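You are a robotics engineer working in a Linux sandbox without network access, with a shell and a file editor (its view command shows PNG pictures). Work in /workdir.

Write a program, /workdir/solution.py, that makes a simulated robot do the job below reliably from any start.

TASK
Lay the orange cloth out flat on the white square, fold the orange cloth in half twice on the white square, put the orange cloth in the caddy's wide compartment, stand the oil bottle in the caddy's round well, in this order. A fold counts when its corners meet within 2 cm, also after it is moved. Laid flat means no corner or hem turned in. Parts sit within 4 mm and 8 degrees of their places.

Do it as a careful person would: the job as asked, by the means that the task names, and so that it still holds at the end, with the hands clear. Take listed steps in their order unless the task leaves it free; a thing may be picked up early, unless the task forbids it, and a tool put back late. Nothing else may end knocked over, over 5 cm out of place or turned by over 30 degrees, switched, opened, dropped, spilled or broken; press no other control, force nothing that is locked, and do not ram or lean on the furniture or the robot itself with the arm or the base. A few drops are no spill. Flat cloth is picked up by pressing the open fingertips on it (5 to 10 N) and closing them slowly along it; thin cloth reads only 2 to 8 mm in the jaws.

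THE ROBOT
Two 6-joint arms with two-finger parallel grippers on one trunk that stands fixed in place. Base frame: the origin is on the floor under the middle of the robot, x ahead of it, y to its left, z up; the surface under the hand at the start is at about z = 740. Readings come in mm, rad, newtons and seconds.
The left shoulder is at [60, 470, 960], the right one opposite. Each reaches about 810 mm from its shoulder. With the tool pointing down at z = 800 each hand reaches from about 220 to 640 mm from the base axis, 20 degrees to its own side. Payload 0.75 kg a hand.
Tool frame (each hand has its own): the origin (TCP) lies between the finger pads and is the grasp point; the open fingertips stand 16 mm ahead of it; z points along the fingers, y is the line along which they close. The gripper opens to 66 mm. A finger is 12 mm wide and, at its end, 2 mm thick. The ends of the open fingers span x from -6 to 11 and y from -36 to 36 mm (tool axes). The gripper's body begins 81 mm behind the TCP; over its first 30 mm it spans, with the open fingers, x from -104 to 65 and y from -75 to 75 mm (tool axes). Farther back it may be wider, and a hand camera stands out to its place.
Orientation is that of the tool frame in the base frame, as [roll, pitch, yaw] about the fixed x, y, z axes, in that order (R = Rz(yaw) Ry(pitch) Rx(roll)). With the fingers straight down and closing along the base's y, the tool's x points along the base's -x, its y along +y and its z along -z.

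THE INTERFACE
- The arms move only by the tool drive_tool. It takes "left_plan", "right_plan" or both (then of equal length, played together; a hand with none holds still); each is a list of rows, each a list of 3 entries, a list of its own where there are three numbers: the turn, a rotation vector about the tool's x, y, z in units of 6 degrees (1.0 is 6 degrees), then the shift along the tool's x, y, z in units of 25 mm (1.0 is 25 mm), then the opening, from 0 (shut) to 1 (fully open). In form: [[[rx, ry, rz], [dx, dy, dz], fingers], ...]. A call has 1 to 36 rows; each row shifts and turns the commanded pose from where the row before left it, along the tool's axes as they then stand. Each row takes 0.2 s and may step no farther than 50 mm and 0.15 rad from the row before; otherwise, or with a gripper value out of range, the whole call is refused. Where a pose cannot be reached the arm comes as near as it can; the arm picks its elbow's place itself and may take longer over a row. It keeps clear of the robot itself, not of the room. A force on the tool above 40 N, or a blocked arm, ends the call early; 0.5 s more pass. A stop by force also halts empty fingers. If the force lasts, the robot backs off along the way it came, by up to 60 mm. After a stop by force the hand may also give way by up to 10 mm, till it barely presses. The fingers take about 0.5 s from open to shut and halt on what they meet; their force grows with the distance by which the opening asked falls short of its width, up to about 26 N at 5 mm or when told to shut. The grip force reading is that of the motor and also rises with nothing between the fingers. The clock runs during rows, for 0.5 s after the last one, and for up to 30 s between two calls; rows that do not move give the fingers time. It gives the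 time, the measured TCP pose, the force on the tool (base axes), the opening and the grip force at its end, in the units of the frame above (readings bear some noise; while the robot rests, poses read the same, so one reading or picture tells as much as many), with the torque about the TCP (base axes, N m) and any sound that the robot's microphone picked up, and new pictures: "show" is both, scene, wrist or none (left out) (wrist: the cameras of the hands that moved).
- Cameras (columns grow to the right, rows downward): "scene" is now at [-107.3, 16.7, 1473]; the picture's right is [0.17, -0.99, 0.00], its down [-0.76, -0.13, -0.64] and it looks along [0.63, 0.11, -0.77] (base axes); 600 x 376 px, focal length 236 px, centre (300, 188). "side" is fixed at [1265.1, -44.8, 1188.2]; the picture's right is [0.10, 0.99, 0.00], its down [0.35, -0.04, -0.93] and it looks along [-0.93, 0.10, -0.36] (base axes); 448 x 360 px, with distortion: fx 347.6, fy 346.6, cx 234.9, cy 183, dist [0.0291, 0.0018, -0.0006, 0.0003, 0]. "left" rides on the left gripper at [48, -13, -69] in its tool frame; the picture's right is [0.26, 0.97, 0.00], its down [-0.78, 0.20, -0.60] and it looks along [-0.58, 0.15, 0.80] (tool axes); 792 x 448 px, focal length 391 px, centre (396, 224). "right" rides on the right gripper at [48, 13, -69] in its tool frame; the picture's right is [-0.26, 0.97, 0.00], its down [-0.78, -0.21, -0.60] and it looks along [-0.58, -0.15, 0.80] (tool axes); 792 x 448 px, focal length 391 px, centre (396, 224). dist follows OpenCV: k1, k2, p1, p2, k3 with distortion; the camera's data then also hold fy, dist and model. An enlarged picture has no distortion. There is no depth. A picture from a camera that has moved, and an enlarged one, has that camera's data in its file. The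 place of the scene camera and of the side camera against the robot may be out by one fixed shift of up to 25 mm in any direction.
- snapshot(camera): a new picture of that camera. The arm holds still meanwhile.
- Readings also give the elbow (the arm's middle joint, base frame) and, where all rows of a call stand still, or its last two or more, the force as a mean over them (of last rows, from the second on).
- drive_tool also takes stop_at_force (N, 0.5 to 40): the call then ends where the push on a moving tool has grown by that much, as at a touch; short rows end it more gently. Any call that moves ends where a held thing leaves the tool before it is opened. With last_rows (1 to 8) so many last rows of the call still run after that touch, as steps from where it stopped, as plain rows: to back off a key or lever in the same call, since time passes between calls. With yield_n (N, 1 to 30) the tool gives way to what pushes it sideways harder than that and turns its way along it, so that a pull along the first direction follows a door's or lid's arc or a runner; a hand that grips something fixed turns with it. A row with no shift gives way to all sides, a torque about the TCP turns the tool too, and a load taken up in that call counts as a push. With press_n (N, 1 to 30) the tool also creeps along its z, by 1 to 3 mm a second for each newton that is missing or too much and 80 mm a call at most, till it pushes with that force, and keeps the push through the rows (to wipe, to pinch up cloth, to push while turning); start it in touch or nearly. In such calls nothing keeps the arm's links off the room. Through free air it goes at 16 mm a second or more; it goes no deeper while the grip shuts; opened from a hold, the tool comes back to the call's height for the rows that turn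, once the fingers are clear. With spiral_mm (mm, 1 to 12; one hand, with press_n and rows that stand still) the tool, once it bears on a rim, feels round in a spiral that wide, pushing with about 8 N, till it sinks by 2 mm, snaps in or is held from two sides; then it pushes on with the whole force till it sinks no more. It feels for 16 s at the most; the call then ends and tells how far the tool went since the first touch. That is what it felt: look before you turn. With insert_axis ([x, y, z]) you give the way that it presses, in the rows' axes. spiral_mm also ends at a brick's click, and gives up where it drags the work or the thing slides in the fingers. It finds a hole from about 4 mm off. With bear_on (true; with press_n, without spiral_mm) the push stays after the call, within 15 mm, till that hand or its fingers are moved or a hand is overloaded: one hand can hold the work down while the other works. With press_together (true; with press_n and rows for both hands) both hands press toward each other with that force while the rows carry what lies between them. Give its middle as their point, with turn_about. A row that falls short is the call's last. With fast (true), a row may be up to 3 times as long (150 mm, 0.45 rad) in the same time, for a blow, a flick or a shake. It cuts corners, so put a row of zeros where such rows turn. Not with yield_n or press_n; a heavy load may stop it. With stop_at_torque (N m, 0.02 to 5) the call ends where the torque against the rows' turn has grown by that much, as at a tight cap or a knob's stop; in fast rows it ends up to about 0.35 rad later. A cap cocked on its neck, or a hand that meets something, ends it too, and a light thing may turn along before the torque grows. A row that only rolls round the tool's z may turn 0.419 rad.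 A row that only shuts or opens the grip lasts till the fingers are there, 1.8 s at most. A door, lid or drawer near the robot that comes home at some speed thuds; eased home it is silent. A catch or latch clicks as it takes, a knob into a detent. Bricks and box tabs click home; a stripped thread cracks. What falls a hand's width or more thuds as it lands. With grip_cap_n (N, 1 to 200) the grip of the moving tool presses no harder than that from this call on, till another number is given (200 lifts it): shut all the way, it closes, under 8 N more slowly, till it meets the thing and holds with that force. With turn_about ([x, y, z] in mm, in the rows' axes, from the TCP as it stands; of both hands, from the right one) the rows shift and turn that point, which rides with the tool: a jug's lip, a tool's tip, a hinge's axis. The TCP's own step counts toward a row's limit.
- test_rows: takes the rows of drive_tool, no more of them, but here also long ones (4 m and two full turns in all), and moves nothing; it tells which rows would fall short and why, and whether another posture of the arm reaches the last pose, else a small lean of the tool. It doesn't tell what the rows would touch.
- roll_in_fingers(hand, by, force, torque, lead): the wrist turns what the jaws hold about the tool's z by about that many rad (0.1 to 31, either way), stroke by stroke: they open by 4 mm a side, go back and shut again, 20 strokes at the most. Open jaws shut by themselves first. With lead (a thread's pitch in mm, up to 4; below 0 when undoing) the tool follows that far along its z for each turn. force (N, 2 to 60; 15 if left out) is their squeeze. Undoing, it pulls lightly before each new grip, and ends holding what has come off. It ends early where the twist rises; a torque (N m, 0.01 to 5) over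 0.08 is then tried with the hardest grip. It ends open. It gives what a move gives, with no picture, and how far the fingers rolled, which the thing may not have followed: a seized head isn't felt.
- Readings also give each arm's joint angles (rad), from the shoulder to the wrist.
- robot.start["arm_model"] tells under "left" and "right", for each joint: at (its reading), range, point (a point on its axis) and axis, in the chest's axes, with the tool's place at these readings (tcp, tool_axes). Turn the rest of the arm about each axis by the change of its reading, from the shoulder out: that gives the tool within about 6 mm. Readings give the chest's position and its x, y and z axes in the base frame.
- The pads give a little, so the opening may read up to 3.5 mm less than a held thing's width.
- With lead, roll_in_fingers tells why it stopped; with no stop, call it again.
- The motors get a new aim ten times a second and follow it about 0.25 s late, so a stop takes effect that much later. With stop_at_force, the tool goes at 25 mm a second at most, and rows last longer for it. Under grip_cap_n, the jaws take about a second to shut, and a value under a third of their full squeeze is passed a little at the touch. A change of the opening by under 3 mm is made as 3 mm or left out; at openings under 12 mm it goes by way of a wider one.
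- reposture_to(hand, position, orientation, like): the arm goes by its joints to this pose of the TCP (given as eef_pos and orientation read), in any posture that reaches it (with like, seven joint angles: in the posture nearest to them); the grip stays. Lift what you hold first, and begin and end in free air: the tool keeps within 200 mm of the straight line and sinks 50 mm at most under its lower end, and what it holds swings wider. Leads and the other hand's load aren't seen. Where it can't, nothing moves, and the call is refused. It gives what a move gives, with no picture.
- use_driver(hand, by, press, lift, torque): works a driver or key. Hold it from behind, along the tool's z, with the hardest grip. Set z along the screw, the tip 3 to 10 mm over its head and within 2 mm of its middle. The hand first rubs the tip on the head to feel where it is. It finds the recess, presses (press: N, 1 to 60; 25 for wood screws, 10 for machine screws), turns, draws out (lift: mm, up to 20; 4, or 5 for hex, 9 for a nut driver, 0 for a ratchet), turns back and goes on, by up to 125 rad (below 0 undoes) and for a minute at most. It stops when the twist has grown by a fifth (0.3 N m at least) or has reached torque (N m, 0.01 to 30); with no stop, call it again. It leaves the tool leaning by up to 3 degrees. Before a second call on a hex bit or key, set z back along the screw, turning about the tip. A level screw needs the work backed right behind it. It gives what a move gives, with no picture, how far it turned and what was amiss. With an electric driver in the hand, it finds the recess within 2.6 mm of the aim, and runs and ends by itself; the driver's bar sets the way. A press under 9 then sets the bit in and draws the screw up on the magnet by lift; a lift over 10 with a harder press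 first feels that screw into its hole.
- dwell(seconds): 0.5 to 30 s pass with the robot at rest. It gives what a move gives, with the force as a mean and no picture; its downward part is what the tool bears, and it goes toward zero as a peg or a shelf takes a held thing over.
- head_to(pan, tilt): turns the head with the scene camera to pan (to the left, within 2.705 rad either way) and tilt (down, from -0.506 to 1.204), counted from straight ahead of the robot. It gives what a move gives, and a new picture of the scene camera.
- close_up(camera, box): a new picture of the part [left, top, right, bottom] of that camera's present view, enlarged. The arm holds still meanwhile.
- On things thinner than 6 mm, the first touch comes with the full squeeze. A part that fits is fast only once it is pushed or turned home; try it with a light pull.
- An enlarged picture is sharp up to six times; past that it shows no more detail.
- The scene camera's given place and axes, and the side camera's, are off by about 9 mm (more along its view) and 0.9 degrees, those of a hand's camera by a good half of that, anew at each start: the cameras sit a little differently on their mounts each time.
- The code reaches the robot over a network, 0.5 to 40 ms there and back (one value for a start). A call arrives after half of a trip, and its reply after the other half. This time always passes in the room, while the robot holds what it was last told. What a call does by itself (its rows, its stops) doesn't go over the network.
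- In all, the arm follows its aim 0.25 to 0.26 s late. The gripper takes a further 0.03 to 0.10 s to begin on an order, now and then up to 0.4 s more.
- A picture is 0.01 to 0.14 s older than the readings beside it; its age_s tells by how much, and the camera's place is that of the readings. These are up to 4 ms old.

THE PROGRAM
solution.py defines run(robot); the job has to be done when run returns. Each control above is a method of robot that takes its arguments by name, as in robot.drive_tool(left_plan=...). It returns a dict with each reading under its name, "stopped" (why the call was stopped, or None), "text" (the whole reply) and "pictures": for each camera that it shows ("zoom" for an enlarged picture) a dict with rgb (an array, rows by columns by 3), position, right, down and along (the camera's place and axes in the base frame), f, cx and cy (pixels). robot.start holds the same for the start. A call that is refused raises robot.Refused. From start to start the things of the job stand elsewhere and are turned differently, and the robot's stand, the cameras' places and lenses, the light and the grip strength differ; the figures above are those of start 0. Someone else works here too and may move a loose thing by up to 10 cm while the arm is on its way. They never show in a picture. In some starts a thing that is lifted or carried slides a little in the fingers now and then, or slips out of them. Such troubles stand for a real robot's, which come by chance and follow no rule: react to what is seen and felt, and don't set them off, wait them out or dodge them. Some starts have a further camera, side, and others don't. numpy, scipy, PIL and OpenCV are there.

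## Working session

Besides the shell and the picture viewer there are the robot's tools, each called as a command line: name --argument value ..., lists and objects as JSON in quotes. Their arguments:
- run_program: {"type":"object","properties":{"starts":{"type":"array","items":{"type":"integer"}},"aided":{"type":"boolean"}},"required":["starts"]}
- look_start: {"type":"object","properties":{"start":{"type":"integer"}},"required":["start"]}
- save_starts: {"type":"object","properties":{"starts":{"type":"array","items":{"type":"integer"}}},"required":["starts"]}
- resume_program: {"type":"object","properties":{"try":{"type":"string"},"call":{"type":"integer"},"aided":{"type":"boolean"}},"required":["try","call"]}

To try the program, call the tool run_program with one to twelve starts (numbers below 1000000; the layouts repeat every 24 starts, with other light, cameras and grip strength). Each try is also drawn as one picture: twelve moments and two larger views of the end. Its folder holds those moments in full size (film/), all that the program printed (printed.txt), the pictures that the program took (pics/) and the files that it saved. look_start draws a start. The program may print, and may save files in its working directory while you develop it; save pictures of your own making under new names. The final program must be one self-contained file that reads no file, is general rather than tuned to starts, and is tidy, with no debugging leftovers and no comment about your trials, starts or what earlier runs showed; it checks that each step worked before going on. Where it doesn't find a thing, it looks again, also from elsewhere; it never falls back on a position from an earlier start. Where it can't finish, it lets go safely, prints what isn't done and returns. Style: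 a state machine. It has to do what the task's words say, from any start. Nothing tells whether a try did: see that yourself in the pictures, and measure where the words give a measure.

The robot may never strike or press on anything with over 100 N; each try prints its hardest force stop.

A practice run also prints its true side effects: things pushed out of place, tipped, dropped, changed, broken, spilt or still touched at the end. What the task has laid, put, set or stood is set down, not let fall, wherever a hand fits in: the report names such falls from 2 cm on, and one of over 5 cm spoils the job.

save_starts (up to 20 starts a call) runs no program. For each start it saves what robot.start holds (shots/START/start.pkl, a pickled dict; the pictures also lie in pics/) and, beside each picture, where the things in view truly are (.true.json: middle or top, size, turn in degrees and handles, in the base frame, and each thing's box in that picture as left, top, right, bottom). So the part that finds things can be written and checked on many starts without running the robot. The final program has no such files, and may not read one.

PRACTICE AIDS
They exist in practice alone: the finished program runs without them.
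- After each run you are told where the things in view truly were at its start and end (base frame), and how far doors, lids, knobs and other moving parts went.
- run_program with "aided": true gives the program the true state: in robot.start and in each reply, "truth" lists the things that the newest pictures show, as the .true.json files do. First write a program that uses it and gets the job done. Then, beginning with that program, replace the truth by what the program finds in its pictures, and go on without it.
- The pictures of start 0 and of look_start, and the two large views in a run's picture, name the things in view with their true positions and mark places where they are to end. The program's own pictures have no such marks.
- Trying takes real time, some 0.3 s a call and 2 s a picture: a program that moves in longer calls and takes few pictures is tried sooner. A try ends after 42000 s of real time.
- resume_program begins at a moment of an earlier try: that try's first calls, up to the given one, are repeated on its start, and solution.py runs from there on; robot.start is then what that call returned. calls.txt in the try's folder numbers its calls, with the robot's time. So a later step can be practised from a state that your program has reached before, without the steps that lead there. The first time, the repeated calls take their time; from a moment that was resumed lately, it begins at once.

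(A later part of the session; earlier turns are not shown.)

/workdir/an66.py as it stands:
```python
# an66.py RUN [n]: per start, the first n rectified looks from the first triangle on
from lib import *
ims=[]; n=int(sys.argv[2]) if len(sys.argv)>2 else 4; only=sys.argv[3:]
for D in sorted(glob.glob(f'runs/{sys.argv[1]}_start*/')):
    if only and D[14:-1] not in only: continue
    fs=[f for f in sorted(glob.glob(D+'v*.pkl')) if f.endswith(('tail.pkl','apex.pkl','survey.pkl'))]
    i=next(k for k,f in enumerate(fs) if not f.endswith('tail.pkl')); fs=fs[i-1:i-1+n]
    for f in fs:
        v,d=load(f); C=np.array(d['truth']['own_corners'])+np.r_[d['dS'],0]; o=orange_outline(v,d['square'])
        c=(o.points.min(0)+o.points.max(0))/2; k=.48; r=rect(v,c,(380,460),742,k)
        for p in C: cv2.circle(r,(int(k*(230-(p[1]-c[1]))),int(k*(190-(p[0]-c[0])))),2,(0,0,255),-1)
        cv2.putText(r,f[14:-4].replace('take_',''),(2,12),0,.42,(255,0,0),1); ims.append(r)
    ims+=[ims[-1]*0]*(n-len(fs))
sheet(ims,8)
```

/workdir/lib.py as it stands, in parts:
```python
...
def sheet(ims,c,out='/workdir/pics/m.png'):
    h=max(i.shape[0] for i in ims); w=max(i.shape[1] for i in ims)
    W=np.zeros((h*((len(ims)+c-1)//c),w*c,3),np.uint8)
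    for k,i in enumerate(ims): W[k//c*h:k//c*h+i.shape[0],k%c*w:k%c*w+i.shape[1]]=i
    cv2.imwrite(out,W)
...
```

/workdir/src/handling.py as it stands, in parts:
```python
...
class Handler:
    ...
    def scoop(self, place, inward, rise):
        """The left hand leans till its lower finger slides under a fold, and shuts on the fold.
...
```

```bash
cd /workdir; cat src/cloth.py; cat lib.py; cat src/exp_common.py src/r28.py src/r42.py; cat seq.sh; ./seq.sh 060
```

```text
# ---------------------------------------------------------------- the cloth's outline

def fitted_line(points):
    direction, point = cv2.fitLine(points.astype(np.float32), cv2.DIST_HUBER, 2, 0.01, 0.01).reshape(2, 2).astype(float)
    return point, direction


def crossing(first, second, least=0.5):
    """Where two lines (point, direction) cross, or None if they are nearly parallel."""
    (p, a), (q, b) = first, second
    return p + a * cross2(q - p, b) / cross2(a, b) if abs(cross2(a, b)) > least else None


class Outline:
    """The cloth's silhouette on the table, counter-clockwise in steps of 2 mm, with its tips."""

    STEP = 2.0

    def __init__(self, points):
        if np.sum(cross2(points, np.roll(points, -1, 0))) < 0:
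            points = points[::-1]
        closed = np.vstack([points, points[:1]])
        run = np.concatenate([[0], np.cumsum(np.linalg.norm(np.diff(closed, axis=0), axis=1))])
        marks = np.arange(0, run[-1], self.STEP)
        self.points = np.column_stack([np.interp(marks, run, closed[:, k]) for k in (0, 1)])
        self.contour = self.points.astype(np.float32)
        moments = cv2.moments(self.contour)
        self.area = moments["m00"]
        self.middle = np.array([moments["m10"], moments["m01"]]) / max(self.area, 1.0)
        self.tips = self.find_tips()

    def depth(self, point):
        """How far inside the outline a point lies."""
        return cv2.pointPolygonTest(self.contour, (float(point[0]), float(point[1])), True)

    def edge_from(self, index, way):
        """A point on the edge that leaves this place, the edge's direction and how far it runs straight."""
        ahead = self.points[(index + way * np.arange(min(170, len(self.points) // 2))) % len(self.points)]
        run = 10
        while run < len(ahead) - 1:
            chord = unit(ahead[run + 1] - ahead[2])
            if np.abs(cross2(ahead[2:run + 1] - ahead[2], chord)).max() > 2.5 + 0.02 * run:
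                break
            run += 1
        part = ahead[3:int(np.clip(0.7 * run, 10, 25))]
        direction = np.linalg.svd(part - part.mean(0))[2][0]
        return part.mean(0), direction * np.sign(direction @ (part[-1] - part[0])), run * self.STEP

    def find_tips(self):
        if len(self.points) < 60:
            return []
        before, after = self.points - np.roll(self.points, 8, 0), np.roll(self.points, -8, 0) - self.points
        bend = np.arctan2(cross2(before, after), np.sum(before * after, 1))
        bend = ndimage.gaussian_filter1d(bend, 1.0, mode="wrap")
        tips = []
        for index in np.flatnonzero((bend == ndimage.maximum_filter1d(bend, 13, mode="wrap")) & (bend > 0.4)):
            (p, a, run_a), (q, b, run_b) = self.edge_from(index, 1), self.edge_from(index, -1)
            angle = np.arctan2(cross2(a, b), a @ b) % (2 * np.pi)
            place = self.points[index]
            if 0.3 < angle < 2.6:
                meeting = p + a * cross2(q - p, b) / cross2(a, b)
                place = place + (meeting - place) * min(1.0, 4.0 / (norm(meeting - place) + 1e-9))
                tips.append(Tip(place, turned(a, angle / 2), angle, (run_a, run_b), norm(meeting - self.points[index])))
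        return tips

    def corner_near(self, place):
        """Where the edges beside a corner would meet if nothing were turned in."""
        index = int(np.argmin(np.linalg.norm(self.points - place, axis=1)))
        corner = crossing(*(fitted_line(self.points[(index + way * np.arange(15, 45)) % len(self.points)]) for way in (1, -1)))
        return corner if corner is not None and norm(corner - place) < 25 else place

    def cut_at(self, corner, inward):
        """How deep a corner is cut off: by the gap to where it should be, and by how blunt it is."""
        near = self.points[np.linalg.norm(self.points - corner, axis=1) < 90] - corner
        if len(near) < 5:
            return 90.0, 90.0
        along, across = near @ inward, cross2(inward, near)
        return along.min(), np.ptp(across[along < along.min() + 7]) / 2 - 6

    def whole_hems(self):
        """Pairs of square tips that face each other a side's length apart, the best first.

        Seen from the second tip toward the first, the cloth lies on the right.
        """
        hems = []
        for left, right in itertools.permutations(self.tips, 2):
            line = left.place - right.place
            slants = [wrapped(bearing(tip.inward) - bearing(line) + angle) for tip, angle in ((left, 0.75 * np.pi), (right, 0.25 * np.pi))]
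            flaw = max(abs(norm(line) - CLOTH + 4) / 30, *np.abs(slants) / 0.4, *(2 - 2 * tip.cornerness for tip in (left, right)),
                       *(abs(tip.angle - np.pi / 2) / 0.45 for tip in (left, right)))
            if flaw < 1:
                hems.append((flaw, left, right))
        return [hem[1:] for hem in sorted(hems, key=lambda hem: hem[0])]

    def farthest(self, scores):
        """The tip at the point with the highest score, or a blunt stand-in for one."""
        place = self.points[np.argmax(scores)]
        near = [tip for tip in self.tips if norm(tip.place - place) < 14]
        return max(near, key=lambda tip: tip.cornerness) if near else Tip(place, unit(self.middle - place))


class Sheet:
    """An outline taken as four-sided. Corners run near right, far right, far left, near left."""

    def __init__(self, outline):
        points = outline.points
        box = cv2.boxPoints(cv2.minAreaRect(outline.contour))
        yaw = wrapped(bearing(box[1] - box[0]), np.pi / 2)
        scores = [points @ heading(yaw + (k - 1.5) * np.pi / 2) for k in range(4)]
        self.tips = [outline.farthest(score) for score in scores]
        ends = [int(np.argmax(score)) for score in scores]
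        lines, self.waviness = [], []
        for first, last in zip(ends, ends[1:] + ends[:1]):
            side = np.roll(points, -first, 0)[:max((last - first) % len(points), 6)]
            side = side[len(side) // 6:-(len(side) // 6)]
            lines.append(fitted_line(side))
            self.waviness.append(float(np.abs(cross2(side - lines[-1][0], lines[-1][1])).max()))
        frame = [crossing(line, before) for line, before in zip(lines, lines[-1:] + lines[:-1])]
        frame = np.array([points[end] if corner is None else corner for corner, end in zip(frame, ends)])
        self.fill = outline.area / max(cv2.contourArea(frame.astype(np.float32)), 1.0)
        self.corners = np.array([outline.corner_near(corner) for corner in frame])
        edges = np.roll(self.corners, -1, 0) - self.corners
        self.sides = np.linalg.norm(edges, axis=1)
        self.inward = [unit(unit(ahead) - unit(behind)) for ahead, behind in zip(edges, np.roll(edges, 1, 0))]
        self.skews = np.abs(np.sum(edges * np.roll(edges, 1, 0), 1)) / (self.sides * np.roll(self.sides, 1) + 1e-9)
        self.gaps, bluntness = np.array([outline.cut_at(*pair) for pair in zip(self.corners, self.inward)]).T
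        self.cuts = np.maximum(bluntness, self.gaps - 3.5)
        self.middle = self.corners.mean(0)
        self.yaw = bearing(edges[0] - edges[2] + turned(edges[1] - edges[3], -np.pi / 2))


class Tip:
    """A convex bend of the outline."""

    def __init__(self, place, inward, angle=2.4, runs=(0, 0), bluntness=10.0):
        self.place, self.inward, self.angle, self.runs = place, inward, angle, runs
        # Where a fold crosses a hem the outline is obtuse, so a sharper tip is likely one of the cloth's corners.
        self.cornerness = float(np.interp(np.degrees(angle), [20, 45, 80, 96, 110], [0.5, 0.75, 1.0, 1.0, 0.05])
                                * np.interp(min(runs), [20, 45], [0.6, 1.0])
                                * np.interp(bluntness * np.sin(angle / 2), [3, 10], [1.0, 0.5]))


def corner_odds(view, outline, tip):
    """The log odds that a tip of crumpled cloth is a corner: it is sharp, sticks out and lies too flat to cast a shadow.

    Tips on the far side are often just the crests of folds.
    """
    light = np.log(view.rgb[..., 0] + 6)
    beside = np.array([tip.place + run * turned(tip.inward, way * tip.angle / 2) + 3.5 * turned(tip.inward, way * (tip.angle + np.pi) / 2)
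                       for run in range(2, 26, 2) for way in (1, -1)])
    close, clear = (sample(light, view.project(raised(points, TABLE)))
                    for points in (beside, beside + 1.2 * (beside - tip.place - 10 * tip.inward)))
    shadow = np.clip(np.median(clear) - np.percentile(close, 20), 0.0, 0.6)
    prominence = norm(tip.place - outline.middle) / np.linalg.norm(outline.points - outline.middle, axis=1).max()
    return (1.75 * prominence + tip.inward @ [1.6, -1.0] - 5.7 * max(tip.angle - 1.66, 0.0)
            + 0.57 * outline.depth(tip.place) - 3.2 * shadow)


def orange_outline(view, square, z=TABLE + 1.5, left_limit=SQUARE / 2 + 28):
    """The largest orange patch on the table to the right of the caddy, or None."""
    rgb = cv2.GaussianBlur(view.rgb, (0, 0), 0.7)
    pixels = np.stack(np.indices(rgb.shape[:2])[::-1], -1)
    offset = view.on_plane(pixels, z) - square
    table = (offset[..., 0] > -TABLE_FRONT - 12) & (offset[..., 0] < 380) & (offset[..., 1] > -TABLE_RIGHT - 5) & (offset[..., 1] < left_limit)
    logs = np.log(rgb + 6)
    red, yellow, light = logs[..., 0] - logs[..., 1], logs[..., 0] - logs[..., 2], logs[..., 0]
    from_square = np.abs(offset).max(-1) - SQUARE / 2
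    bare = table & (from_square > 10) & view.clear_of_stand(pixels)
    if bare.sum() < 500:
        return None
    bare &= np.abs(yellow - np.percentile(yellow[bare], 35)) < 0.12
    red, yellow, light = (value - np.median(value[bare]) for value in (red, yellow, light))
    orange = np.maximum(red / 0.075, yellow / 0.26)
    core = table & (orange > 1.3) & (light > -0.3)
    if core.sum() < 100:
        return None
    shadow = np.interp(-light, [0.15, 0.5, 1.0], [0.0, 1.8, 4.0])
    level = np.median(orange[core])
    mask = table & (orange > np.where(from_square < -2, 0.12 * level - 0.3 + 0.5 * shadow, min(1.0, 0.38 * level) + shadow))
    mask = cv2.morphologyEx(mask.astype(np.uint8), cv2.MORPH_CLOSE, np.ones((3, 3)))
    labels, count = ndimage.label(cv2.morphologyEx(mask, cv2.MORPH_OPEN, np.ones((2, 2)), anchor=(0, 0)))
    if not count:
        return None
    patch = labels == 1 + np.argmax(np.bincount(labels[core], minlength=count + 1)[1:])
    patch = (ndimage.binary_dilation(patch, iterations=2) & (mask > 0)).astype(np.uint8)
    patch = cv2.morphologyEx(patch, cv2.MORPH_CLOSE, cv2.getStructuringElement(cv2.MORPH_ELLIPSE, (13, 13)))
    contour = max(cv2.findContours(patch, cv2.RETR_EXTERNAL, cv2.CHAIN_APPROX_NONE)[0], key=len)
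    points = view.on_plane(ndimage.gaussian_filter1d(contour[:, 0].astype(float), 1.0, axis=0, mode="wrap"), z)
    if len(points) < 60:
        return None
    outline = Outline(points)
    return outline if outline.area > 0.08 * CLOTH ** 2 else None
import pickle,glob,sys
exec(open('/workdir/src/base.py').read()+open('/workdir/src/vision.py').read()+open('/workdir/src/cloth.py').read()+open('/workdir/src/things.py').read())
np.set_printoptions(precision=1,suppress=True,linewidth=200)
def load(f):
    d=pickle.load(open(f,'rb')); return View(d),d
def rect(v,c,size,z,k=2.0):
    g=np.stack(np.meshgrid(np.arange(size[0]/2,-size[0]/2,-1/k),np.arange(size[1]/2,-size[1]/2,-1/k),indexing='ij'),-1)+c
    p=v.project(raised(g,z)).astype(np.float32)
    return cv2.remap(v.rgb,p[...,0],p[...,1],cv2.INTER_LINEAR).astype(np.uint8)[...,::-1].copy()
def sheet(ims,c,out='/workdir/pics/m.png'):
    h=max(i.shape[0] for i in ims); w=max(i.shape[1] for i in ims)
    W=np.zeros((h*((len(ims)+c-1)//c),w*c,3),np.uint8)
    for k,i in enumerate(ims): W[k//c*h:k//c*h+i.shape[0],k%c*w:k%c*w+i.shape[1]]=i
    cv2.imwrite(out,W)
def tru(d,name):
    return next((t for t in d['truth'] or [] if name in t['name']),None)

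import time, pickle, builtins
_LOG = open('log.txt', 'w')
def print(*a):
    builtins.print(*a, file=_LOG, flush=True)
T0 = time.time()
np.set_printoptions(precision=1, suppress=True, linewidth=200)
def log(A, tag):
    s = f"{tag:10s} t={A.last['time_s']:.1f} real={time.time()-T0:.0f}"
    for h in HANDS:
        s += f" | {h[0]} aim{A.aim[h][0]} got{A.read(h)[0]} F{A.force(h)} w{A.width(h)}"
    print(s)
def truth(r, name='orange cloth'):
    for t in r.get('truth') or []:
        if t['name'] == name: return t
def proj(c, P):
    d = np.asarray(P, float) - c['position']
    return np.stack([c['cx'] + c['f'] * (d @ c['right']) / (d @ c['along']), c['cy'] + c['f'] * (d @ c['down']) / (d @ c['along'])], -1)
def zoom(robot, name, cam, P, r):
    uv = proj(cam, P); k = cam['f'] * r / ((np.asarray(P) - cam['position']) @ cam['along'])
    H, W = cam['rgb'].shape[:2]
    rep = robot.close_up(camera=name, box=[int(max(0, uv[0] - k)), int(max(0, uv[1] - k)), int(min(W, uv[0] + k)), int(min(H, uv[1] + k))])
    t = truth(rep)
    if t: print('   cloth', t.get('own_corners'), t.get('lies_open'), t.get('top_z'), {k: v for k, v in t.items() if k not in ('own_corners','lies_open','top_z','name','corners')})
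    return rep
def rel(J, tag):
    if not J.t or not hasattr(J, 'ids'): return
    C = TC(J); print('REL', tag, {n: (C[k] - C[J.ids['Br']]).round().astype(int).tolist() for n, k in J.ids.items() if n != 'Br'}, 'max', int(max(norm(C[i] - C[j]) for i in range(4) for j in range(i))))
class Exp(Dev):
    def fold_once(self):
        C = TC(self); r = np.argsort(C[:, 1])[:2]; l = np.argsort(C[:, 1])[2:]; r = r[np.argsort(C[r, 0])]; l = l[np.argsort(C[l, 0])]
        self.ids = dict(Br=r[0], Tr=r[1], Tl=l[1], Bl=l[0]); return super().fold_once()
    def spread(self):
        super().spread(); rel(self, self.tag)
    def fold_twice(self):
        self.tag = 'check_half'; return super().fold_twice()
    def check_quarter(self):
        s = super().check_quarter()
        if self.cloth is not None:
            sh = Sheet(self.cloth); self.zoom('quarter_z', sh.middle, (200, 230))
        return s
def run(robot):
    J = begin(robot, Exp); A = J.arms; state = J.survey if getattr(robot, "flat", False) else J.take_tip
    while state and (A.last['time_s'] < 400 or J.done[0]):
        state = step(J, state)
    print('END', state, A.last['time_s'], J.done)
class Exp3(Exp):
    def anchor_pinch(self, tip):
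        if not self.var % 2: return super().anchor_pinch(tip)
        along = turned(tip.inward, tip.angle / 2 * (1 if tip.runs[1] > tip.runs[0] else -1))
        return Pinch.along_hem('right', tip.place + 50 * along, along, tip.inward, 9.0, 36.0)
    def take_spine(self):
        H = self.handler; play = self.arms.play
        if self.spent['spine'] < 3:
            def spy(tracks, **k):
                if len(tracks.get('left', ())) == 7 and tracks['left'][-1][2] == 0:
                    self.arms.play = play; self.wrist_view('scoop', 'left')
                    if 'side' in self.robot.start['pictures']:
                        r = zoom(self.robot, 'side', self.robot.start['pictures']['side'], self.arms.pose('left')[0], 70); cv2.imwrite(f'a{self.n:02d}_sidescoop.jpg', r['pictures']['zoom']['rgb'][..., ::-1])
                return play(tracks, **k)
            self.arms.play = spy
        s = super().take_spine(); self.arms.play = play
        return s
def run(robot):
    J = begin(robot, Exp3); A = J.arms; state = J.survey if getattr(robot, "flat", False) else J.take_tip
    print('VAR', J.var % 2)
    while state and (A.last['time_s'] < 330 or J.done[0]) and not J.done[2] and J.spent['spine'] < 6:
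        state = step(J, state)
    print('END', state, A.last['time_s'], J.done)
#!/bin/sh
cd /workdir; for k in $(ls runs | grep ^$1 | sed "s/$1_start//" | sort -n); do echo -n "$k: "; grep '^##\|SPREAD\|^END\|STOP.*limit' runs/$1_start$k/log.txt | awk '/^##/{printf "%s@%d ", $2, $3} /SPREAD/{$1="";$2=""; gsub(/ /,""); printf "%s ", $0} /STOP/{printf "FORCE "} /^END/{printf "END"}' | sed 's/take_//g; s/find_square@[0-9]* //; s/survey@[0-9]* //g; s/_corners//g; s/lay_toward@[0-9]*/TOW/g; s/lay_away@[0-9]*/AWAY/g; s/tail@[0-9]*/t/g; s/check_//g'; echo; tail -n 2 runs/$1_start$k/printed.txt | cut -c1-200; done
48: tip@19 t drop_anchor@37 tip@39 t drop_anchor@56 tip@58 tip@72 t drop_anchor@90 tip@92 t apex@126 TOW hem@157 TOW smooth@177 hem@196 AWAY smooth@220 hem@239 AWAY smooth@258 fold_once@267 fold_twice@283 [4,8,292,293,295,296] pat_corner@295 quarter@310 [5,9,10,10,11,12] spine@310 stow_cloth@320 stowed@329 [8,9,9,10,12,14] [8,9,9,10,12,14] END
49: tip@19 t drop_anchor@38 tip@40 t apex@74 free_hem@76 AWAY smooth@101 smooth@120 hem@133 AWAY smooth@156 smooth@174 hem@187 AWAY smooth@208 fold_once@216 fold_twice@234 [6,7,284,286,291,293] pat_corner@246 quarter@261 [5,9,11,11,13,14] spine@261 stow_cloth@272 stowed@280 [4,11,12,13,13,14] [4,11,12,13,13,14] END
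50: tip@19 t drop_anchor@37 tip@39 t drop_anchor@56 tip@59 t apex@93 TOW tip@135 t drop_anchor@154 tip@156 t drop_anchor@173 tip@175 tip@192 tip@208 t apex@246 TOW hem@289 TOW smooth@310 tug@328 END
51: tip@20 t drop_anchor@38 tip@40 t drop_anchor@58 tip@60 t apex@98 TOW tip@145 t apex@185 free_hem@187 AWAY smooth@216 smooth@235 hem@248 AWAY smooth@272 fold_once@280 fold_twice@297 [8,20,286,287,291,293] pat_corner@309 quarter@324 [7,8,8,12,15,16] spine@324 quarter@337 [6,7,9,12,15,15] spine@340 stow_cloth@351 stowed@360 [4,5,5,16,17,17] [4,5,5,16,17,17] END
52: tip@20 t drop_anchor@39 tip@41 t tip@78 t apex@113 drop_anchor@115 tip@117 tip@132 t apex@169 TOW hem@200 TOW hem@213 AWAY smooth@236 fold_once@245 fold_twice@260 [8,13,286,291,294,299] pat_corner@272 quarter@287 [6,9,9,9,13,15] spine@287 stow_cloth@298 stowed@307 [4,6,10,13,15,15] [4,6,10,13,15,15] END
53: tip@19 t drop_anchor@38 tip@40 t apex@74 free_hem@76 AWAY smooth@105 hem@123 AWAY smooth@150 fold_once@159 fold_twice@177 [8,67,267,276,286,294] pat_corner@188 quarter@204 [9,9,12,103,110,111] spine@204 stow_cloth@214 stowed@223 [8,10,10,13,18,19] [8,10,10,13,18,19] END
54: tip@20 t apex@55 apex@71 TOW tip@88 t tip@122 t apex@157 TOW tip@175 t apex@211 TOW smooth@236 smooth@254 hem@267 AWAY smooth@287 fold_once@296 fold_twice@313 [4,10,306,308,312,314] pat_corner@325 quarter@340 [4,10,10,10,12,15] spine@340 quarter@353 [4,9,10,10,11,13] spine@357 stow_cloth@367 stowed@376 [4,7,9,9,11,12] [4,7,9,9,11,12] END
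55: tip@19 t apex@58 TOW hem@88 TOW hem@100 AWAY hem@120 AWAY smooth@141 fold_once@160 fold_twice@176 [7,12,289,292,296,299] pat_corner@188 quarter@203 [6,12,14,16,17,18] spine@203 quarter@215 [6,12,15,16,17,19] spine@219 quarter@231 [6,12,15,16,17,19] spine@234 quarter@246 [6,12,16,16,17,18] spine@250 stow_cloth@260 stowed@268 [4,13,15,16,17,18] [4,13,15,16,17,18] END
56: tip@19 t drop_anchor@39 tip@41 t tip@75 t apex@109 TOW tip@141 t apex@175 TOW hem@221 AWAY hem@240 hem@255 TOW tip@279 t apex@313 TOW END
57: tip@19 t apex@54 free_hem@55 AWAY smooth@83 tug@92 fold_once@101 fold_twice@117 [4,9,294,297,297,300] pat_corner@129 quarter@144 [3,5,5,6,11,11] spine@144 stow_cloth@155 stowed@164 [2,3,3,6,8,8] [2,3,3,6,8,8] END
58: tip@17 t apex@51 TOW smooth@74 tug@92 fold_once@102 fold_twice@119 [6,7,291,295,296,300] pat_corner@132 quarter@147 [3,5,5,6,7,7] spine@147 stow_cloth@157 stowed@166 [1,4,4,5,6,7] [1,4,4,5,6,7] END
59: tip@19 t drop_anchor@37 tip@39 t drop_anchor@59 tip@61 t drop_anchor@79 tip@82 t apex@116 TOW tip@144 t apex@178 drop_anchor@181 tip@183 t apex@217 TOW hem@240 AWAY smooth@263 fold_once@281 fold_twice@299 [15,17,303,303,314,314] pat_corner@311 quarter@325 [6,8,13,14,23,27] spine@325 quarter@338 [6,8,13,14,23,27] spine@341 quarter@354 [6,8,13,13,22,26] spine@358 quarter@371 [6,8,13,14,23,27] spine@375 stow_cloth@385 stowed@394 [3,4,5,31,33,34] [3,4,5,31,33,34] END
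```

```bash
cd /workdir; ls runs/060_start53/; grep -v '^ ' runs/060_start53/log.txt | cut -c1-220 | head -70; cat src/e4.py
```

```text
a01_survey.jpg
a02_take_tip.jpg
a03_hang.jpg
a04_take_tail.jpg
a05_take_tip.jpg
a06_hang.jpg
a07_take_tail.jpg
a08_hang.jpg
a09_take_apex.jpg
a10_hang.jpg
a11_survey.jpg
a12_survey.jpg
a13_hang.jpg
a14_survey.jpg
a15_survey.jpg
a16_hang.jpg
a17_check_half.jpg
a18_pat_corner.jpg
a19_check_quarter.jpg
a20_quarter_z.jpg
a21_caddy_take_spine.jpg
a22_scoop.jpg
a22_sidescoop.jpg
a23_hang.jpg
a24_check_stowed.jpg
a25_caddy_check_stowed.jpg
a26_stowed.jpg
calls.txt
film
film.png
log.txt
pics
printed.txt
solution.py
v01_survey.pkl
v02_take_tip.pkl
v03_hang.pkl
v04_take_tail.pkl
v05_take_tip.pkl
v06_hang.pkl
v07_take_tail.pkl
v08_hang.pkl
v09_take_apex.pkl
v10_hang.pkl
v11_survey.pkl
v12_survey.pkl
v13_hang.pkl
v14_survey.pkl
v15_survey.pkl
v16_hang.pkl
v17_check_half.pkl
v18_pat_corner.pkl
v19_check_quarter.pkl
v20_quarter_z.pkl
v21_caddy_take_spine.pkl
v22_scoop.pkl
v23_hang.pkl
v24_check_stowed.pkl
v25_caddy_check_stowed.pkl
v26_stowed.pkl
## find_square 1.5 call 2
dS [-5.2  0.8]
STATE {'square': [494.8481483247991, 110.84304672071016], 'dS': [-5.151851675200874, 0.8430467207101628], 'offsets': {'left': [-0.0026, -0.00319, 0.00971, 0.00675, 0.00486, 0.03834], 'right': [-0.02603, 0.00378, -0.00201
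VAR 0
## survey 16.2 call 14
LOOK 1 survey area 0.24 [[554, -300, 741], [523, -195, 744], [572, -290, 769], [472, -413, 741]] (0.21, 805.0) real 69
## take_tip 19.6 call 17
LOOK 2 take_tip area 0.24 [[554, -300, 741], [523, -195, 744], [572, -290, 769], [472, -413, 741]] (0.21, 805.0) real 76
LOOK 3 hang None [[385, 199, 947], [381, 159, 1158], [348, 153, 1084], [287, 265, 927]] (0.16, 1205.0) real 203
## take_tail 38.2 call 27
LOOK 4 take_tail area 0.40 [[455, -184, 761], [506, -337, 743], [463, -332, 741], [335, -115, 741]] (0.38, 785.0) real 258
## drop_anchor 38.2 call 29
## take_tip 40.3 call 30
LOOK 5 take_tip area 0.41 [[456, -184, 761], [506, -333, 742], [464, -332, 741], [334, -114, 741]] (0.39, 784.0) real 282
LOOK 6 hang None [[343, 199, 931], [400, 160, 788], [342, 203, 907], [336, 174, 1182]] (0.15, 1192.0) real 369
## take_tail 58.2 call 40
LOOK 7 take_tail area 0.53 [[371, -89, 742], [448, -48, 741], [375, -106, 747], [453, -353, 755]] (0.49, 779.0) real 416
LOOK 8 hang None [[340, -19, 779], [262, 137, 923], [244, 79, 887], [278, -154, 1021]] (0.29, 1030.0) real 505
## take_apex 74.9 call 50
LOOK 9 take_apex area 0.63 [[386, -34, 741], [545, 214, 742], [465, 78, 746], [616, -153, 749]] (0.58, 772.0) real 585
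## take_free_hem 76.8 call 53
## lay_away 90.2 call 60
LOOK 10 hang None [[248, -46, 1067], [248, 223, 1069], [253, 207, 760], [253, -71, 780]] (0.13, 1075.0) real 732
## survey 100.2 call 65
LOOK 11 survey area 1.02 [[624, -55, 758], [620, 228, 741], [311, 203, 743], [341, -83, 751]] (0.98, 758.0) real 797
## smooth_corners 105.0 call 68
## survey 121.3 call 76
LOOK 12 survey area 1.01 [[636, -58, 752], [616, 226, 741], [311, 203, 743], [337, -89, 750]] (0.97, 752.0) real 895
## take_hem 123.7 call 79
## lay_away 135.8 call 85
LOOK 13 hang None [[270, -52, 784], [239, 234, 774], [246, 230, 1081], [245, -35, 1069]] (0.09, 1082.0) real 1031
## survey 146.0 call 90
LOOK 14 survey area 1.02 [[334, -65, 741], [321, 228, 741], [634, 237, 741], [638, -45, 745]] (0.99, 750.0) real 1097
## smooth_corners 150.2 call 93
## survey 157.2 call 97
LOOK 15 survey area 1.00 [[334, -65, 741], [321, 228, 741], [629, 236, 741], [641, -49, 743]] (0.97, 749.0) real 1157
## fold_once 159.8 call 100
LOOK 16 hang None [[558, -55, 769], [511, 222, 790], [544, 226, 763], [575, -62, 763]] (0.08, 921.0) real 1264
## fold_twice 177.1 call 111
LOOK 17 check_half area 0.47 [[485, -56, 749], [426, 205, 741], [489, 230, 741], [489, -64, 749]] (0.49, 762.0) real 1343
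REL check_half {'Tr': [4, -8, 0], 'Tl': [4, 286, -8], 'Bl': [-59, 261, -8]} max 294
## pat_corner 188.7 call 116
LOOK 18 pat_corner area 0.27 [[486, -57, 745], [416, 17, 768], [489, -63, 753], [488, -66, 744]] (0.26, 771.0) real 1434
## check_quarter 204.0 call 124
LOOK 19 check_quarter area 0.27 [[484, -48, 745], [413, 24, 768], [488, -56, 753], [486, -57, 744]] (0.26, 771.0) real 1484
REL check_quarter {'Tr': [2, -9, -1], 'Tl': [4, -8, 8], 'Bl': [-71, 72, 23]} max 111
LOOK 20 quarter_z None [[484, -48, 745], [413, 24, 768], [488, -56, 753], [486, -57, 744]] (0.26, 771.0) real 1484
## take_spine 204.0 call 127
LOOK 21 caddy_take_spine None [[484, -48, 745], [413, 24, 768], [488, -56, 753], [486, -57, 744]] (0.26, 771.0) real 1485
LOOK 22 scoop None [[484, -48, 745], [413, 24, 768], [488, -56, 753], [486, -57, 744]] (0.26, 771.0) real 1518
## stow_cloth 214.4 call 135
LOOK 23 hang None [[482, -40, 745], [415, 36, 769], [486, -48, 753], [484, -49, 744]] (0.25, 783.0) real 1542
## check_stowed 223.6 call 139
LOOK 24 check_stowed None [[541, 381, 749], [534, 388, 753], [546, 373, 758], [544, 373, 748]] (0.27, 763.0) real 1616
REL check_stowed {'Tr': [3, -8, -1], 'Tl': [5, -8, 9], 'Bl': [-7, 7, 4]} max 19
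LOOK 25 caddy_check_stowed None [[541, 381, 749], [534, 388, 753], [546, 373, 758], [544, 373, 748]] (0.27, 763.0) real 1616
LOOK 26 stowed None [[541, 381, 749], [534, 388, 753], [546, 373, 758], [544, 373, 748]] (0.27, 763.0) real 1617
REL check_stowed {'Tr': [3, -8, -1], 'Tl': [5, -8, 9], 'Bl': [-7, 7, 4]} max 19
END <bound method Job.take_bottle of <<run_path>.Exp3 object at 0x7f05b5a2d160>> 225.8 [True, True, True, False]

import inspect
def chain(n=2):
    names = [f.function for f in inspect.stack(0)[2:9] if f.function not in ('move', 'play', 'rest', 'step', 'run', '<dictcomp>', 'wrapped_put')]
    return '<'.join(names[:n])
class Dev(Job):
    n = 0; tag = ''; t = None; dS = np.zeros(2)
    def __init__(self, robot):
        super().__init__(robot); A = self.arms; H = self.handler; play = A.play; put = H.put_down
        def logged(tracks, **k):
            ok = play(tracks, **k); who = chain()
            if not who.startswith(('park', 'shots', 'step_aside', 'let_go')) or not ok:
                print(f"  {who:24s}{'' if ok else ' CUT'} t={A.last['time_s']:.1f}" + ''.join(f" | {h[0]} {A.pose(h)[0]} lag{A.miss(h)} F{np.round(A.last[h + '_contact_force']).astype(int)} w{A.width(h)}" for h in tracks))
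            return ok
        def wrapped_put(*a, **k):
            self.hang(); return put(*a, **k)
        pinch = H.pinch
        def logged_pinch(ps, **k):
            C = TC(self) if self.t else None
            print('  PINCH', [(p.hand[0], p.middle.round().tolist(), 'yaw %.2f tilt %.2f askew %.2f op %d' % (p.yaw, p.tilt, p.askew, p.opening), C is not None and int(np.linalg.norm(C[:, :2] - (p.middle - p.line * (p.opening / 2 - 2)), axis=1).min())) for p in ps])
            return pinch(ps, **k)
        A.play, H.put_down, H.pinch = logged, wrapped_put, logged_pinch
    def hang(self):
        A = self.arms; hs = [h for h in HANDS if h in self.handler.held]
        if not hs: return
        P = np.mean([A.pose(h)[0] for h in hs], 0); z = P[2]
        v = self.eyes.scene(np.vstack([raised(rectangle(P, (240, 380)), TABLE), raised(rectangle(P, (60, 380)), z + 30)]))
        self.t = truth(self.robot.seen); self.keep('hang', v, None, self.t)
        if self.t: print('   hand->corners', {h: np.linalg.norm(TC(self) - A.pose(h)[0], axis=1).round().astype(int).tolist() for h in hs})
    def see_cloth(self):
        o = super().see_cloth(); self.t = truth(self.robot.seen)
        self.keep(self.tag, self.view, o, self.t)
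        if o is not None and (o.area > .7 * 9e4 or self.tag.startswith('check')):
            s = Sheet(o); print('   sheet sides', s.sides, 'fill %.3f' % s.fill, 'gaps', s.gaps, 'cuts', s.cuts, 'wav', np.array(s.waviness), 'yaw %.2f' % s.yaw, 'mid', s.middle - self.square)
        if self.t and self.tag.startswith('check'): self.spread()
        return o
    def spread(self):
        C = TC(self); print('   SPREAD', self.tag, sorted(int(norm(C[i] - C[j])) for i in range(4) for j in range(i)))
    def see_caddy(self):
        v = super().see_caddy(); self.keep('caddy_' + self.tag, v, None, truth(self.robot.seen))
        if self.well is not None: print('   well', self.well - self.square, 'yaw %.2f' % self.caddy_yaw, 'covered', len(covered_floor(v, self.well, self.caddy_yaw)))
        return v
    def watch_grip(self):
        ok = super().watch_grip(); v = self.eyes.wrist('left'); g = self.grip; foot = g.foot(*self.arms.pose('left')); b = truth(self.arms.last, 'oil bottle')
        print('   GRIP foot', foot, ok, 'changed', g.offset - g.first[0], 'swing %.2f' % (g.tilt - g.first[1]), 'well_error', g.well_error, b and {k: b[k] for k in b if k in ('top', 'middle', 'centre')}); self.keep('grip', v, None, None); return ok
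    def check_stowed(self):
        s = super().check_stowed(); self.look_caddy(); return s
    def look_caddy(self):
        M = self.well - WELL_TO_COMPARTMENT * heading(self.caddy_yaw)
        v = self.eyes.scene(raised(rectangle(M, (280, 300)), 760)); self.t = truth(self.robot.seen); self.keep('stowed', v, None, self.t); self.spread()
    def keep(self, tag, v, o, t):
        self.n += 1
        print('LOOK', self.n, tag, 'area %.2f' % (o.area / 9e4) if o else None, t and np.array(t['own_corners']).astype(int).tolist(), t and (t['lies_open'], t['top_z']), 'real %d' % (time.time() - T0))
        pickle.dump(dict(rgb=v.rgb.astype(np.uint8), position=v.position, right=v.axes[:, 0], down=v.axes[:, 1], along=v.axes[:, 2], f=v.f, cx=v.centre[0] + .5, cy=v.centre[1] + .5, square=self.square, truth=t, hands={h: (*self.arms.pose(h), self.arms.width(h)) for h in HANDS}, dS=self.dS, well=self.well, caddy_yaw=self.caddy_yaw), open(f'v{self.n:02d}_{tag}.pkl', 'wb'))
        im = np.ascontiguousarray(v.rgb.astype(np.uint8)[..., ::-1])
        if o:
            cv2.polylines(im, [v.project(raised(o.points, 741.5)).round().astype(np.int32)], True, (255, 0, 0), 1)
            for p in o.tips:
                u = v.project(raised(p.place, 741.5)).astype(int); cv2.putText(im, '%d/%.1f' % (np.degrees(p.angle), p.cornerness), tuple(u), 0, .4, (0, 90, 0), 1)
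        if t:
            for k, c in enumerate(t['own_corners']):
                cv2.circle(im, tuple(v.project(np.array(c) + np.r_[self.dS, 0]).astype(int)), 3, (0, 0, 255), -1)
        cv2.imwrite(f'a{self.n:02d}_{tag}.jpg', im)
    def zoom(self, tag, P, r):
        v = self.eyes.scene(raised(rectangle(P, r), TABLE)); self.keep(tag, v, None, self.t)
    def wrist_view(self, tag, hand):
        self.arms.rest([hand], show='wrist'); self.keep(tag, self.eyes.wrist(hand), None, self.t)

class Spy:
    def __init__(self, robot):
        self.r = robot; self.start = robot.start; self.Refused = robot.Refused; self.seen = robot.start; self.calls = 0
    def __getattr__(self, name):
        def call(**k):
            r = getattr(self.r, name)(**k); self.calls += 1
            if name == 'close_up' or r.get('pictures'): self.seen = r
            if r.get('stopped') or 'out of reach' in r['text']: print('  STOP', name, r.get('stopped'), [l for l in r['text'].split('\n') if 'out of reach' in l])
            for l in r['text'].split('\n'):
                if 'sound' in l or 'hear' in l or 'microphone' in l: print('  SOUND', l)
            return r
        return call

def begin(robot, cls=Dev):
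    J = cls(Spy(robot)); A = J.arms; state = J.find_square
    while state == J.find_square: state = step(J, state)
    S = J.square; t = truth(robot.start, 'white square')
    J.dS = S - np.array(t['top'][:2]) if t else np.zeros(2); print('dS', J.dS)
    print('STATE', dict(square=S.tolist(), dS=J.dS.tolist(), offsets={h: A.offsets[h].round(5).tolist() for h in HANDS}, mount={h: J.eyes.mount[h].round(5).tolist() for h in HANDS}, pos=J.eyes.whole.position.tolist(), axes=J.eyes.whole.axes.tolist()))
    J.var = int(round(robot.start['left_eef_pos'][0] * 10))
    return J

def TC(J): return np.array(J.t['own_corners']) + np.r_[J.dS, 0]
def step(J, state):
    J.tag = state.__name__; print('##', J.tag, J.arms.last['time_s'], 'call', J.robot.calls); return state()

def restore(robot, st, cls=Dev):
    J = cls(Spy(robot)); A = J.arms
    J.square, J.dS = np.array(st['square']), np.array(st['dS'])
    for h in HANDS:
        A.offsets[h] = np.array(st['offsets'][h]); J.eyes.mount[h] = np.array(st['mount'][h]); A.aims[h] = A.pose(h)
    J.eyes.whole = View(robot.snapshot(camera='scene')['pictures']['scene']).placed(np.array(st['pos']), np.array(st['axes']))
    J.var = 0
    return J
```

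```bash
cd /workdir; sed -i 's/fs=fs\[i-1:i-1+n\]/i=next((k for k,f in enumerate(fs) if f.endswith("apex.pkl")),1); fs=fs[max(i-1,0):max(i-1,0)+n]/' an66.py; python3 an66.py 060 4; python3 - <<'E'
from lib import *
ims=[cv2.imread(f'runs/060_start53/{n}.jpg') for n in ('a15_survey','a16_hang','a17_check_half','a20_quarter_z')]
ims=[cv2.resize(i,(500,int(500*i.shape[0]/i.shape[1]))) for i in ims]
sheet(ims,2,'/workdir/pics/n.png')
E
sed -n '/## fold_once/,/## pat/p' runs/060_start53/log.txt | cut -c1-250
```

```text
## fold_once 159.8 call 100
  PINCH [('l', [470.0, 222.0], 'yaw 1.60 tilt -0.00 askew 0.00 op 40', 136), ('r', [479.0, -44.0], 'yaw 1.63 tilt 0.16 askew 0.00 op 40', 133)]
  pinch<logged_pinch       t=163.9 | l [469.5 227.9 753.4] lag[-0.1  3.1  0.9] F[2 0 4] w39.2 | r [479.  -36.6 755.1] lag[0.7 1.8 1.2] F[2 3 3] w38.9
  hover<shut_on            t=164.6 | l [469.  227.7 747.3] lag[-0.6  2.9 -0.2] F[-1  1  4] w39.2 | r [478.9 -36.7 748.9] lag[ 0.6  1.7 -0.1] F[2 1 4] w38.9
  hover<shut_on            t=165.3 | l [470.1 224.  747.2] lag[-0.   1.5 -0.3] F[-9  6  2] w39.2 | r [477.8 -37.3 748.9] lag[-0.1  2.4 -0.1] F[ 9  7 -3] w38.9
  hover<shut_on            t=166.1 | l [469.8 224.1 747.2] lag[ 0.1  0.9 -0.3] F[-1  1 -1] w39.2 | r [477.9 -37.5 748.9] lag[-0.5  3.1 -0.1] F[15 15 -5] w38.9
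  press_on<shut_on         t=167.2 | l [468.7 225.2 740.8] lag[-0.9  1.3  0.3] F[ 4 -3 12] w39.2 | r [478.7 -39.8 741.2] lag[ 0.   1.4 -0.7] F[-4 -5 11] w38.9
  shut_on<pinch            t=169.1 | l [468.8 224.6 740.7] lag[-0.8  0.8  1.1] F[-1  0 12] w4.7 | r [479.6 -39.2 741.4] lag[0.9 2.1 1.3] F[-10 -10  13] w4.3
  lay<fold_once            t=170.6 | l [467.  224.5 784.6] lag[-1.9  1.8 -0.4] F[ 3 -1 -7] w2.2 | r [479.7 -36.4 784. ] lag[ 0.2  0.8 -1. ] F[ 0  0 -5] w2.2
  lay<fold_once            t=172.7 | l [544.  214.6 907.4] lag[-1.   0.5  0.4] F[-14   6  -3] w2.2 | r [544.8 -48.8 903.2] lag[-0.2  3.1 -3.8] F[11  9 -1] w2.2
LOOK 16 hang None [[558, -55, 769], [511, 222, 790], [544, 226, 763], [575, -62, 763]] (0.08, 921.0) real 1264
   hand->corners {'left': [302, 124, 145, 312], 'right': [135, 297, 309, 143]}
  put_down<lay             t=174.9 | l [345.4 215.9 747.7] lag[ 0.4  1.8 -0.3] F[ 7 -6 -4] w2.2 | r [348.9 -47.6 747.6] lag[ 3.9  4.4 -0.3] F[ 8 12 -5] w2.2
## fold_twice 177.1 call 111
LOOK 17 check_half area 0.47 [[485, -56, 749], [426, 205, 741], [489, 230, 741], [489, -64, 749]] (0.49, 762.0) real 1343
   sheet sides [159.3 273.8 128.3 295.8] fill 0.985 gaps [  1.4   0.3 -12.2   6.8] cuts [2.5 2.4 1.5 6. ] wav [ 0.4  2.4 13.3  8.4] yaw -0.05 mid [-80.1 -30.8]
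   SPREAD check_half [8, 67, 267, 276, 286, 294]
REL check_half {'Tr': [4, -8, 0], 'Tl': [4, 286, -8], 'Bl': [-59, 261, -8]} max 294
  fan<fold_twice           t=186.9 | l [347.7 -57.8 754.6] lag[ 0.7  1.3 -0.4] F[-1  4  4] w2.2
  slip_off<fan             t=188.7 | l [319.8 -57.7 808. ] lag[-1.5  1.7 -2.6] F[  4 -16  -6] w30.6
## pat_corner 188.7 call 116
```

View /workdir/pics/m.png

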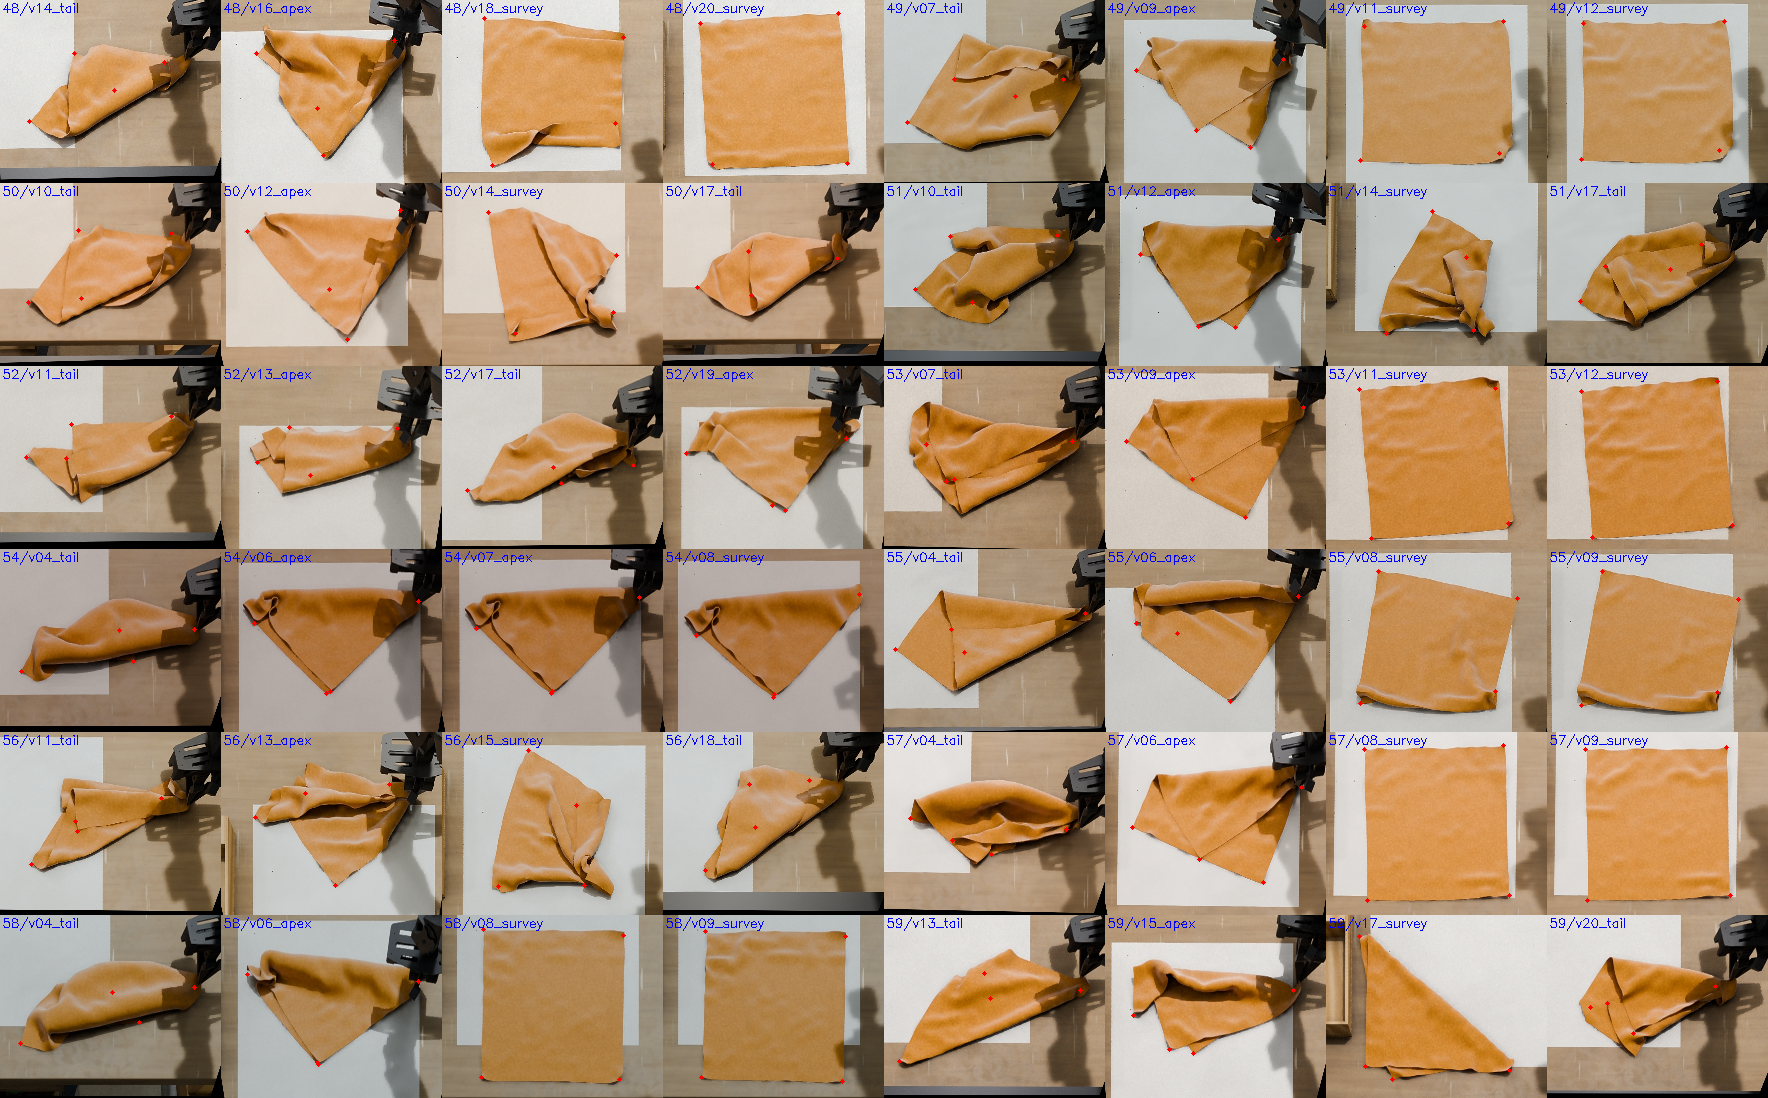

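View /workdir/pics/n.png

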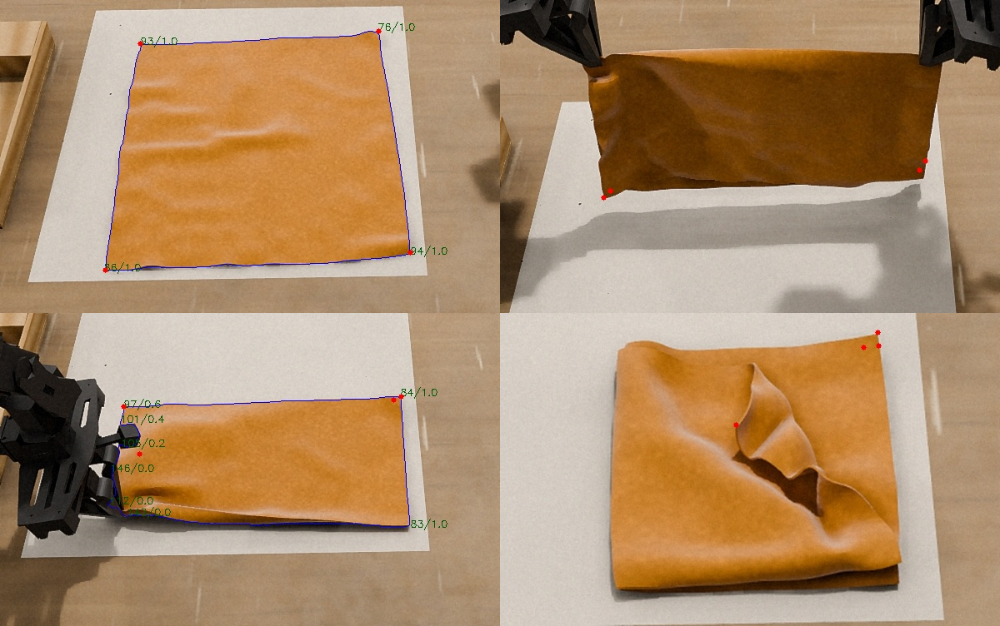

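```bash
cd /workdir; cat zs.sh; python3 - <<'E'
from lib import *
ims=[]
for s in (55,59,53,54):
    for f in sorted(glob.glob(f'runs/060_start{s}/a*scoop.jpg'))[:4]:
        i=cv2.imread(f); i=cv2.resize(i,(450,int(450*i.shape[0]/i.shape[1])))[:330]; cv2.putText(i,f[9:],(2,14),0,.5,(255,0,0),1); ims.append(i)
sheet(ims,4)
E
grep -h "scoop<\|scoop " runs/060_start{55,59}/log.txt | grep -v LOOK | cut -c1-200 | awk 'NR%5==0' | head -12
```

```text
#!/bin/sh
cd /workdir; python3 - "$@" <<'P'
from lib import *
import os
ims=[]; W=int(os.environ.get('W',450))
for r in sys.argv[1:]:
  for f in sorted(glob.glob(f'runs/{r}*/a*{os.environ.get("P","_z")}*.jpg')):
    i=cv2.imread(f); q=min(W/i.shape[1],.66*W/i.shape[0]); i=cv2.resize(i,None,fx=q,fy=q,interpolation=cv2.INTER_AREA); cv2.putText(i,f[5:8]+f[14:].replace('/',' ')[:-4],(2,12),0,.45,(255,0,0),1); ims.append(i)
sheet(ims,min(len(ims),1800//W))
P
  spy<scoop                t=223.6 | l [405.6  67.  768.3] lag[-0.8  3.   1. ] F[-5  6  4] w45.9
  spy<scoop                t=241.4 | l [405.2  39.9 758. ] lag[-0.   2.1  0.5] F[-7  6  4] w46.6
  scoop<take_spine         t=256.8 | l [405.4  40.  757.8] lag[0.1 2.4 0.2] F[-7  6  5] w46.9
  spy<scoop                t=333.5 | l [396.8 -91.9 769.4] lag[-0.5  0.9 -0. ] F[ 1 -2 -7] w45.4
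  spy<scoop                t=352.9 | l [ 398.3 -107.1  788.4] lag[1.1 0.  3.2] F[ 1 -3 -2] w2.4
  scoop<take_spine         t=380.2 | l [396.6 -59.2 768.9] lag[-0.2  0.9  1.6] F[-7  8  4] w45.4
```

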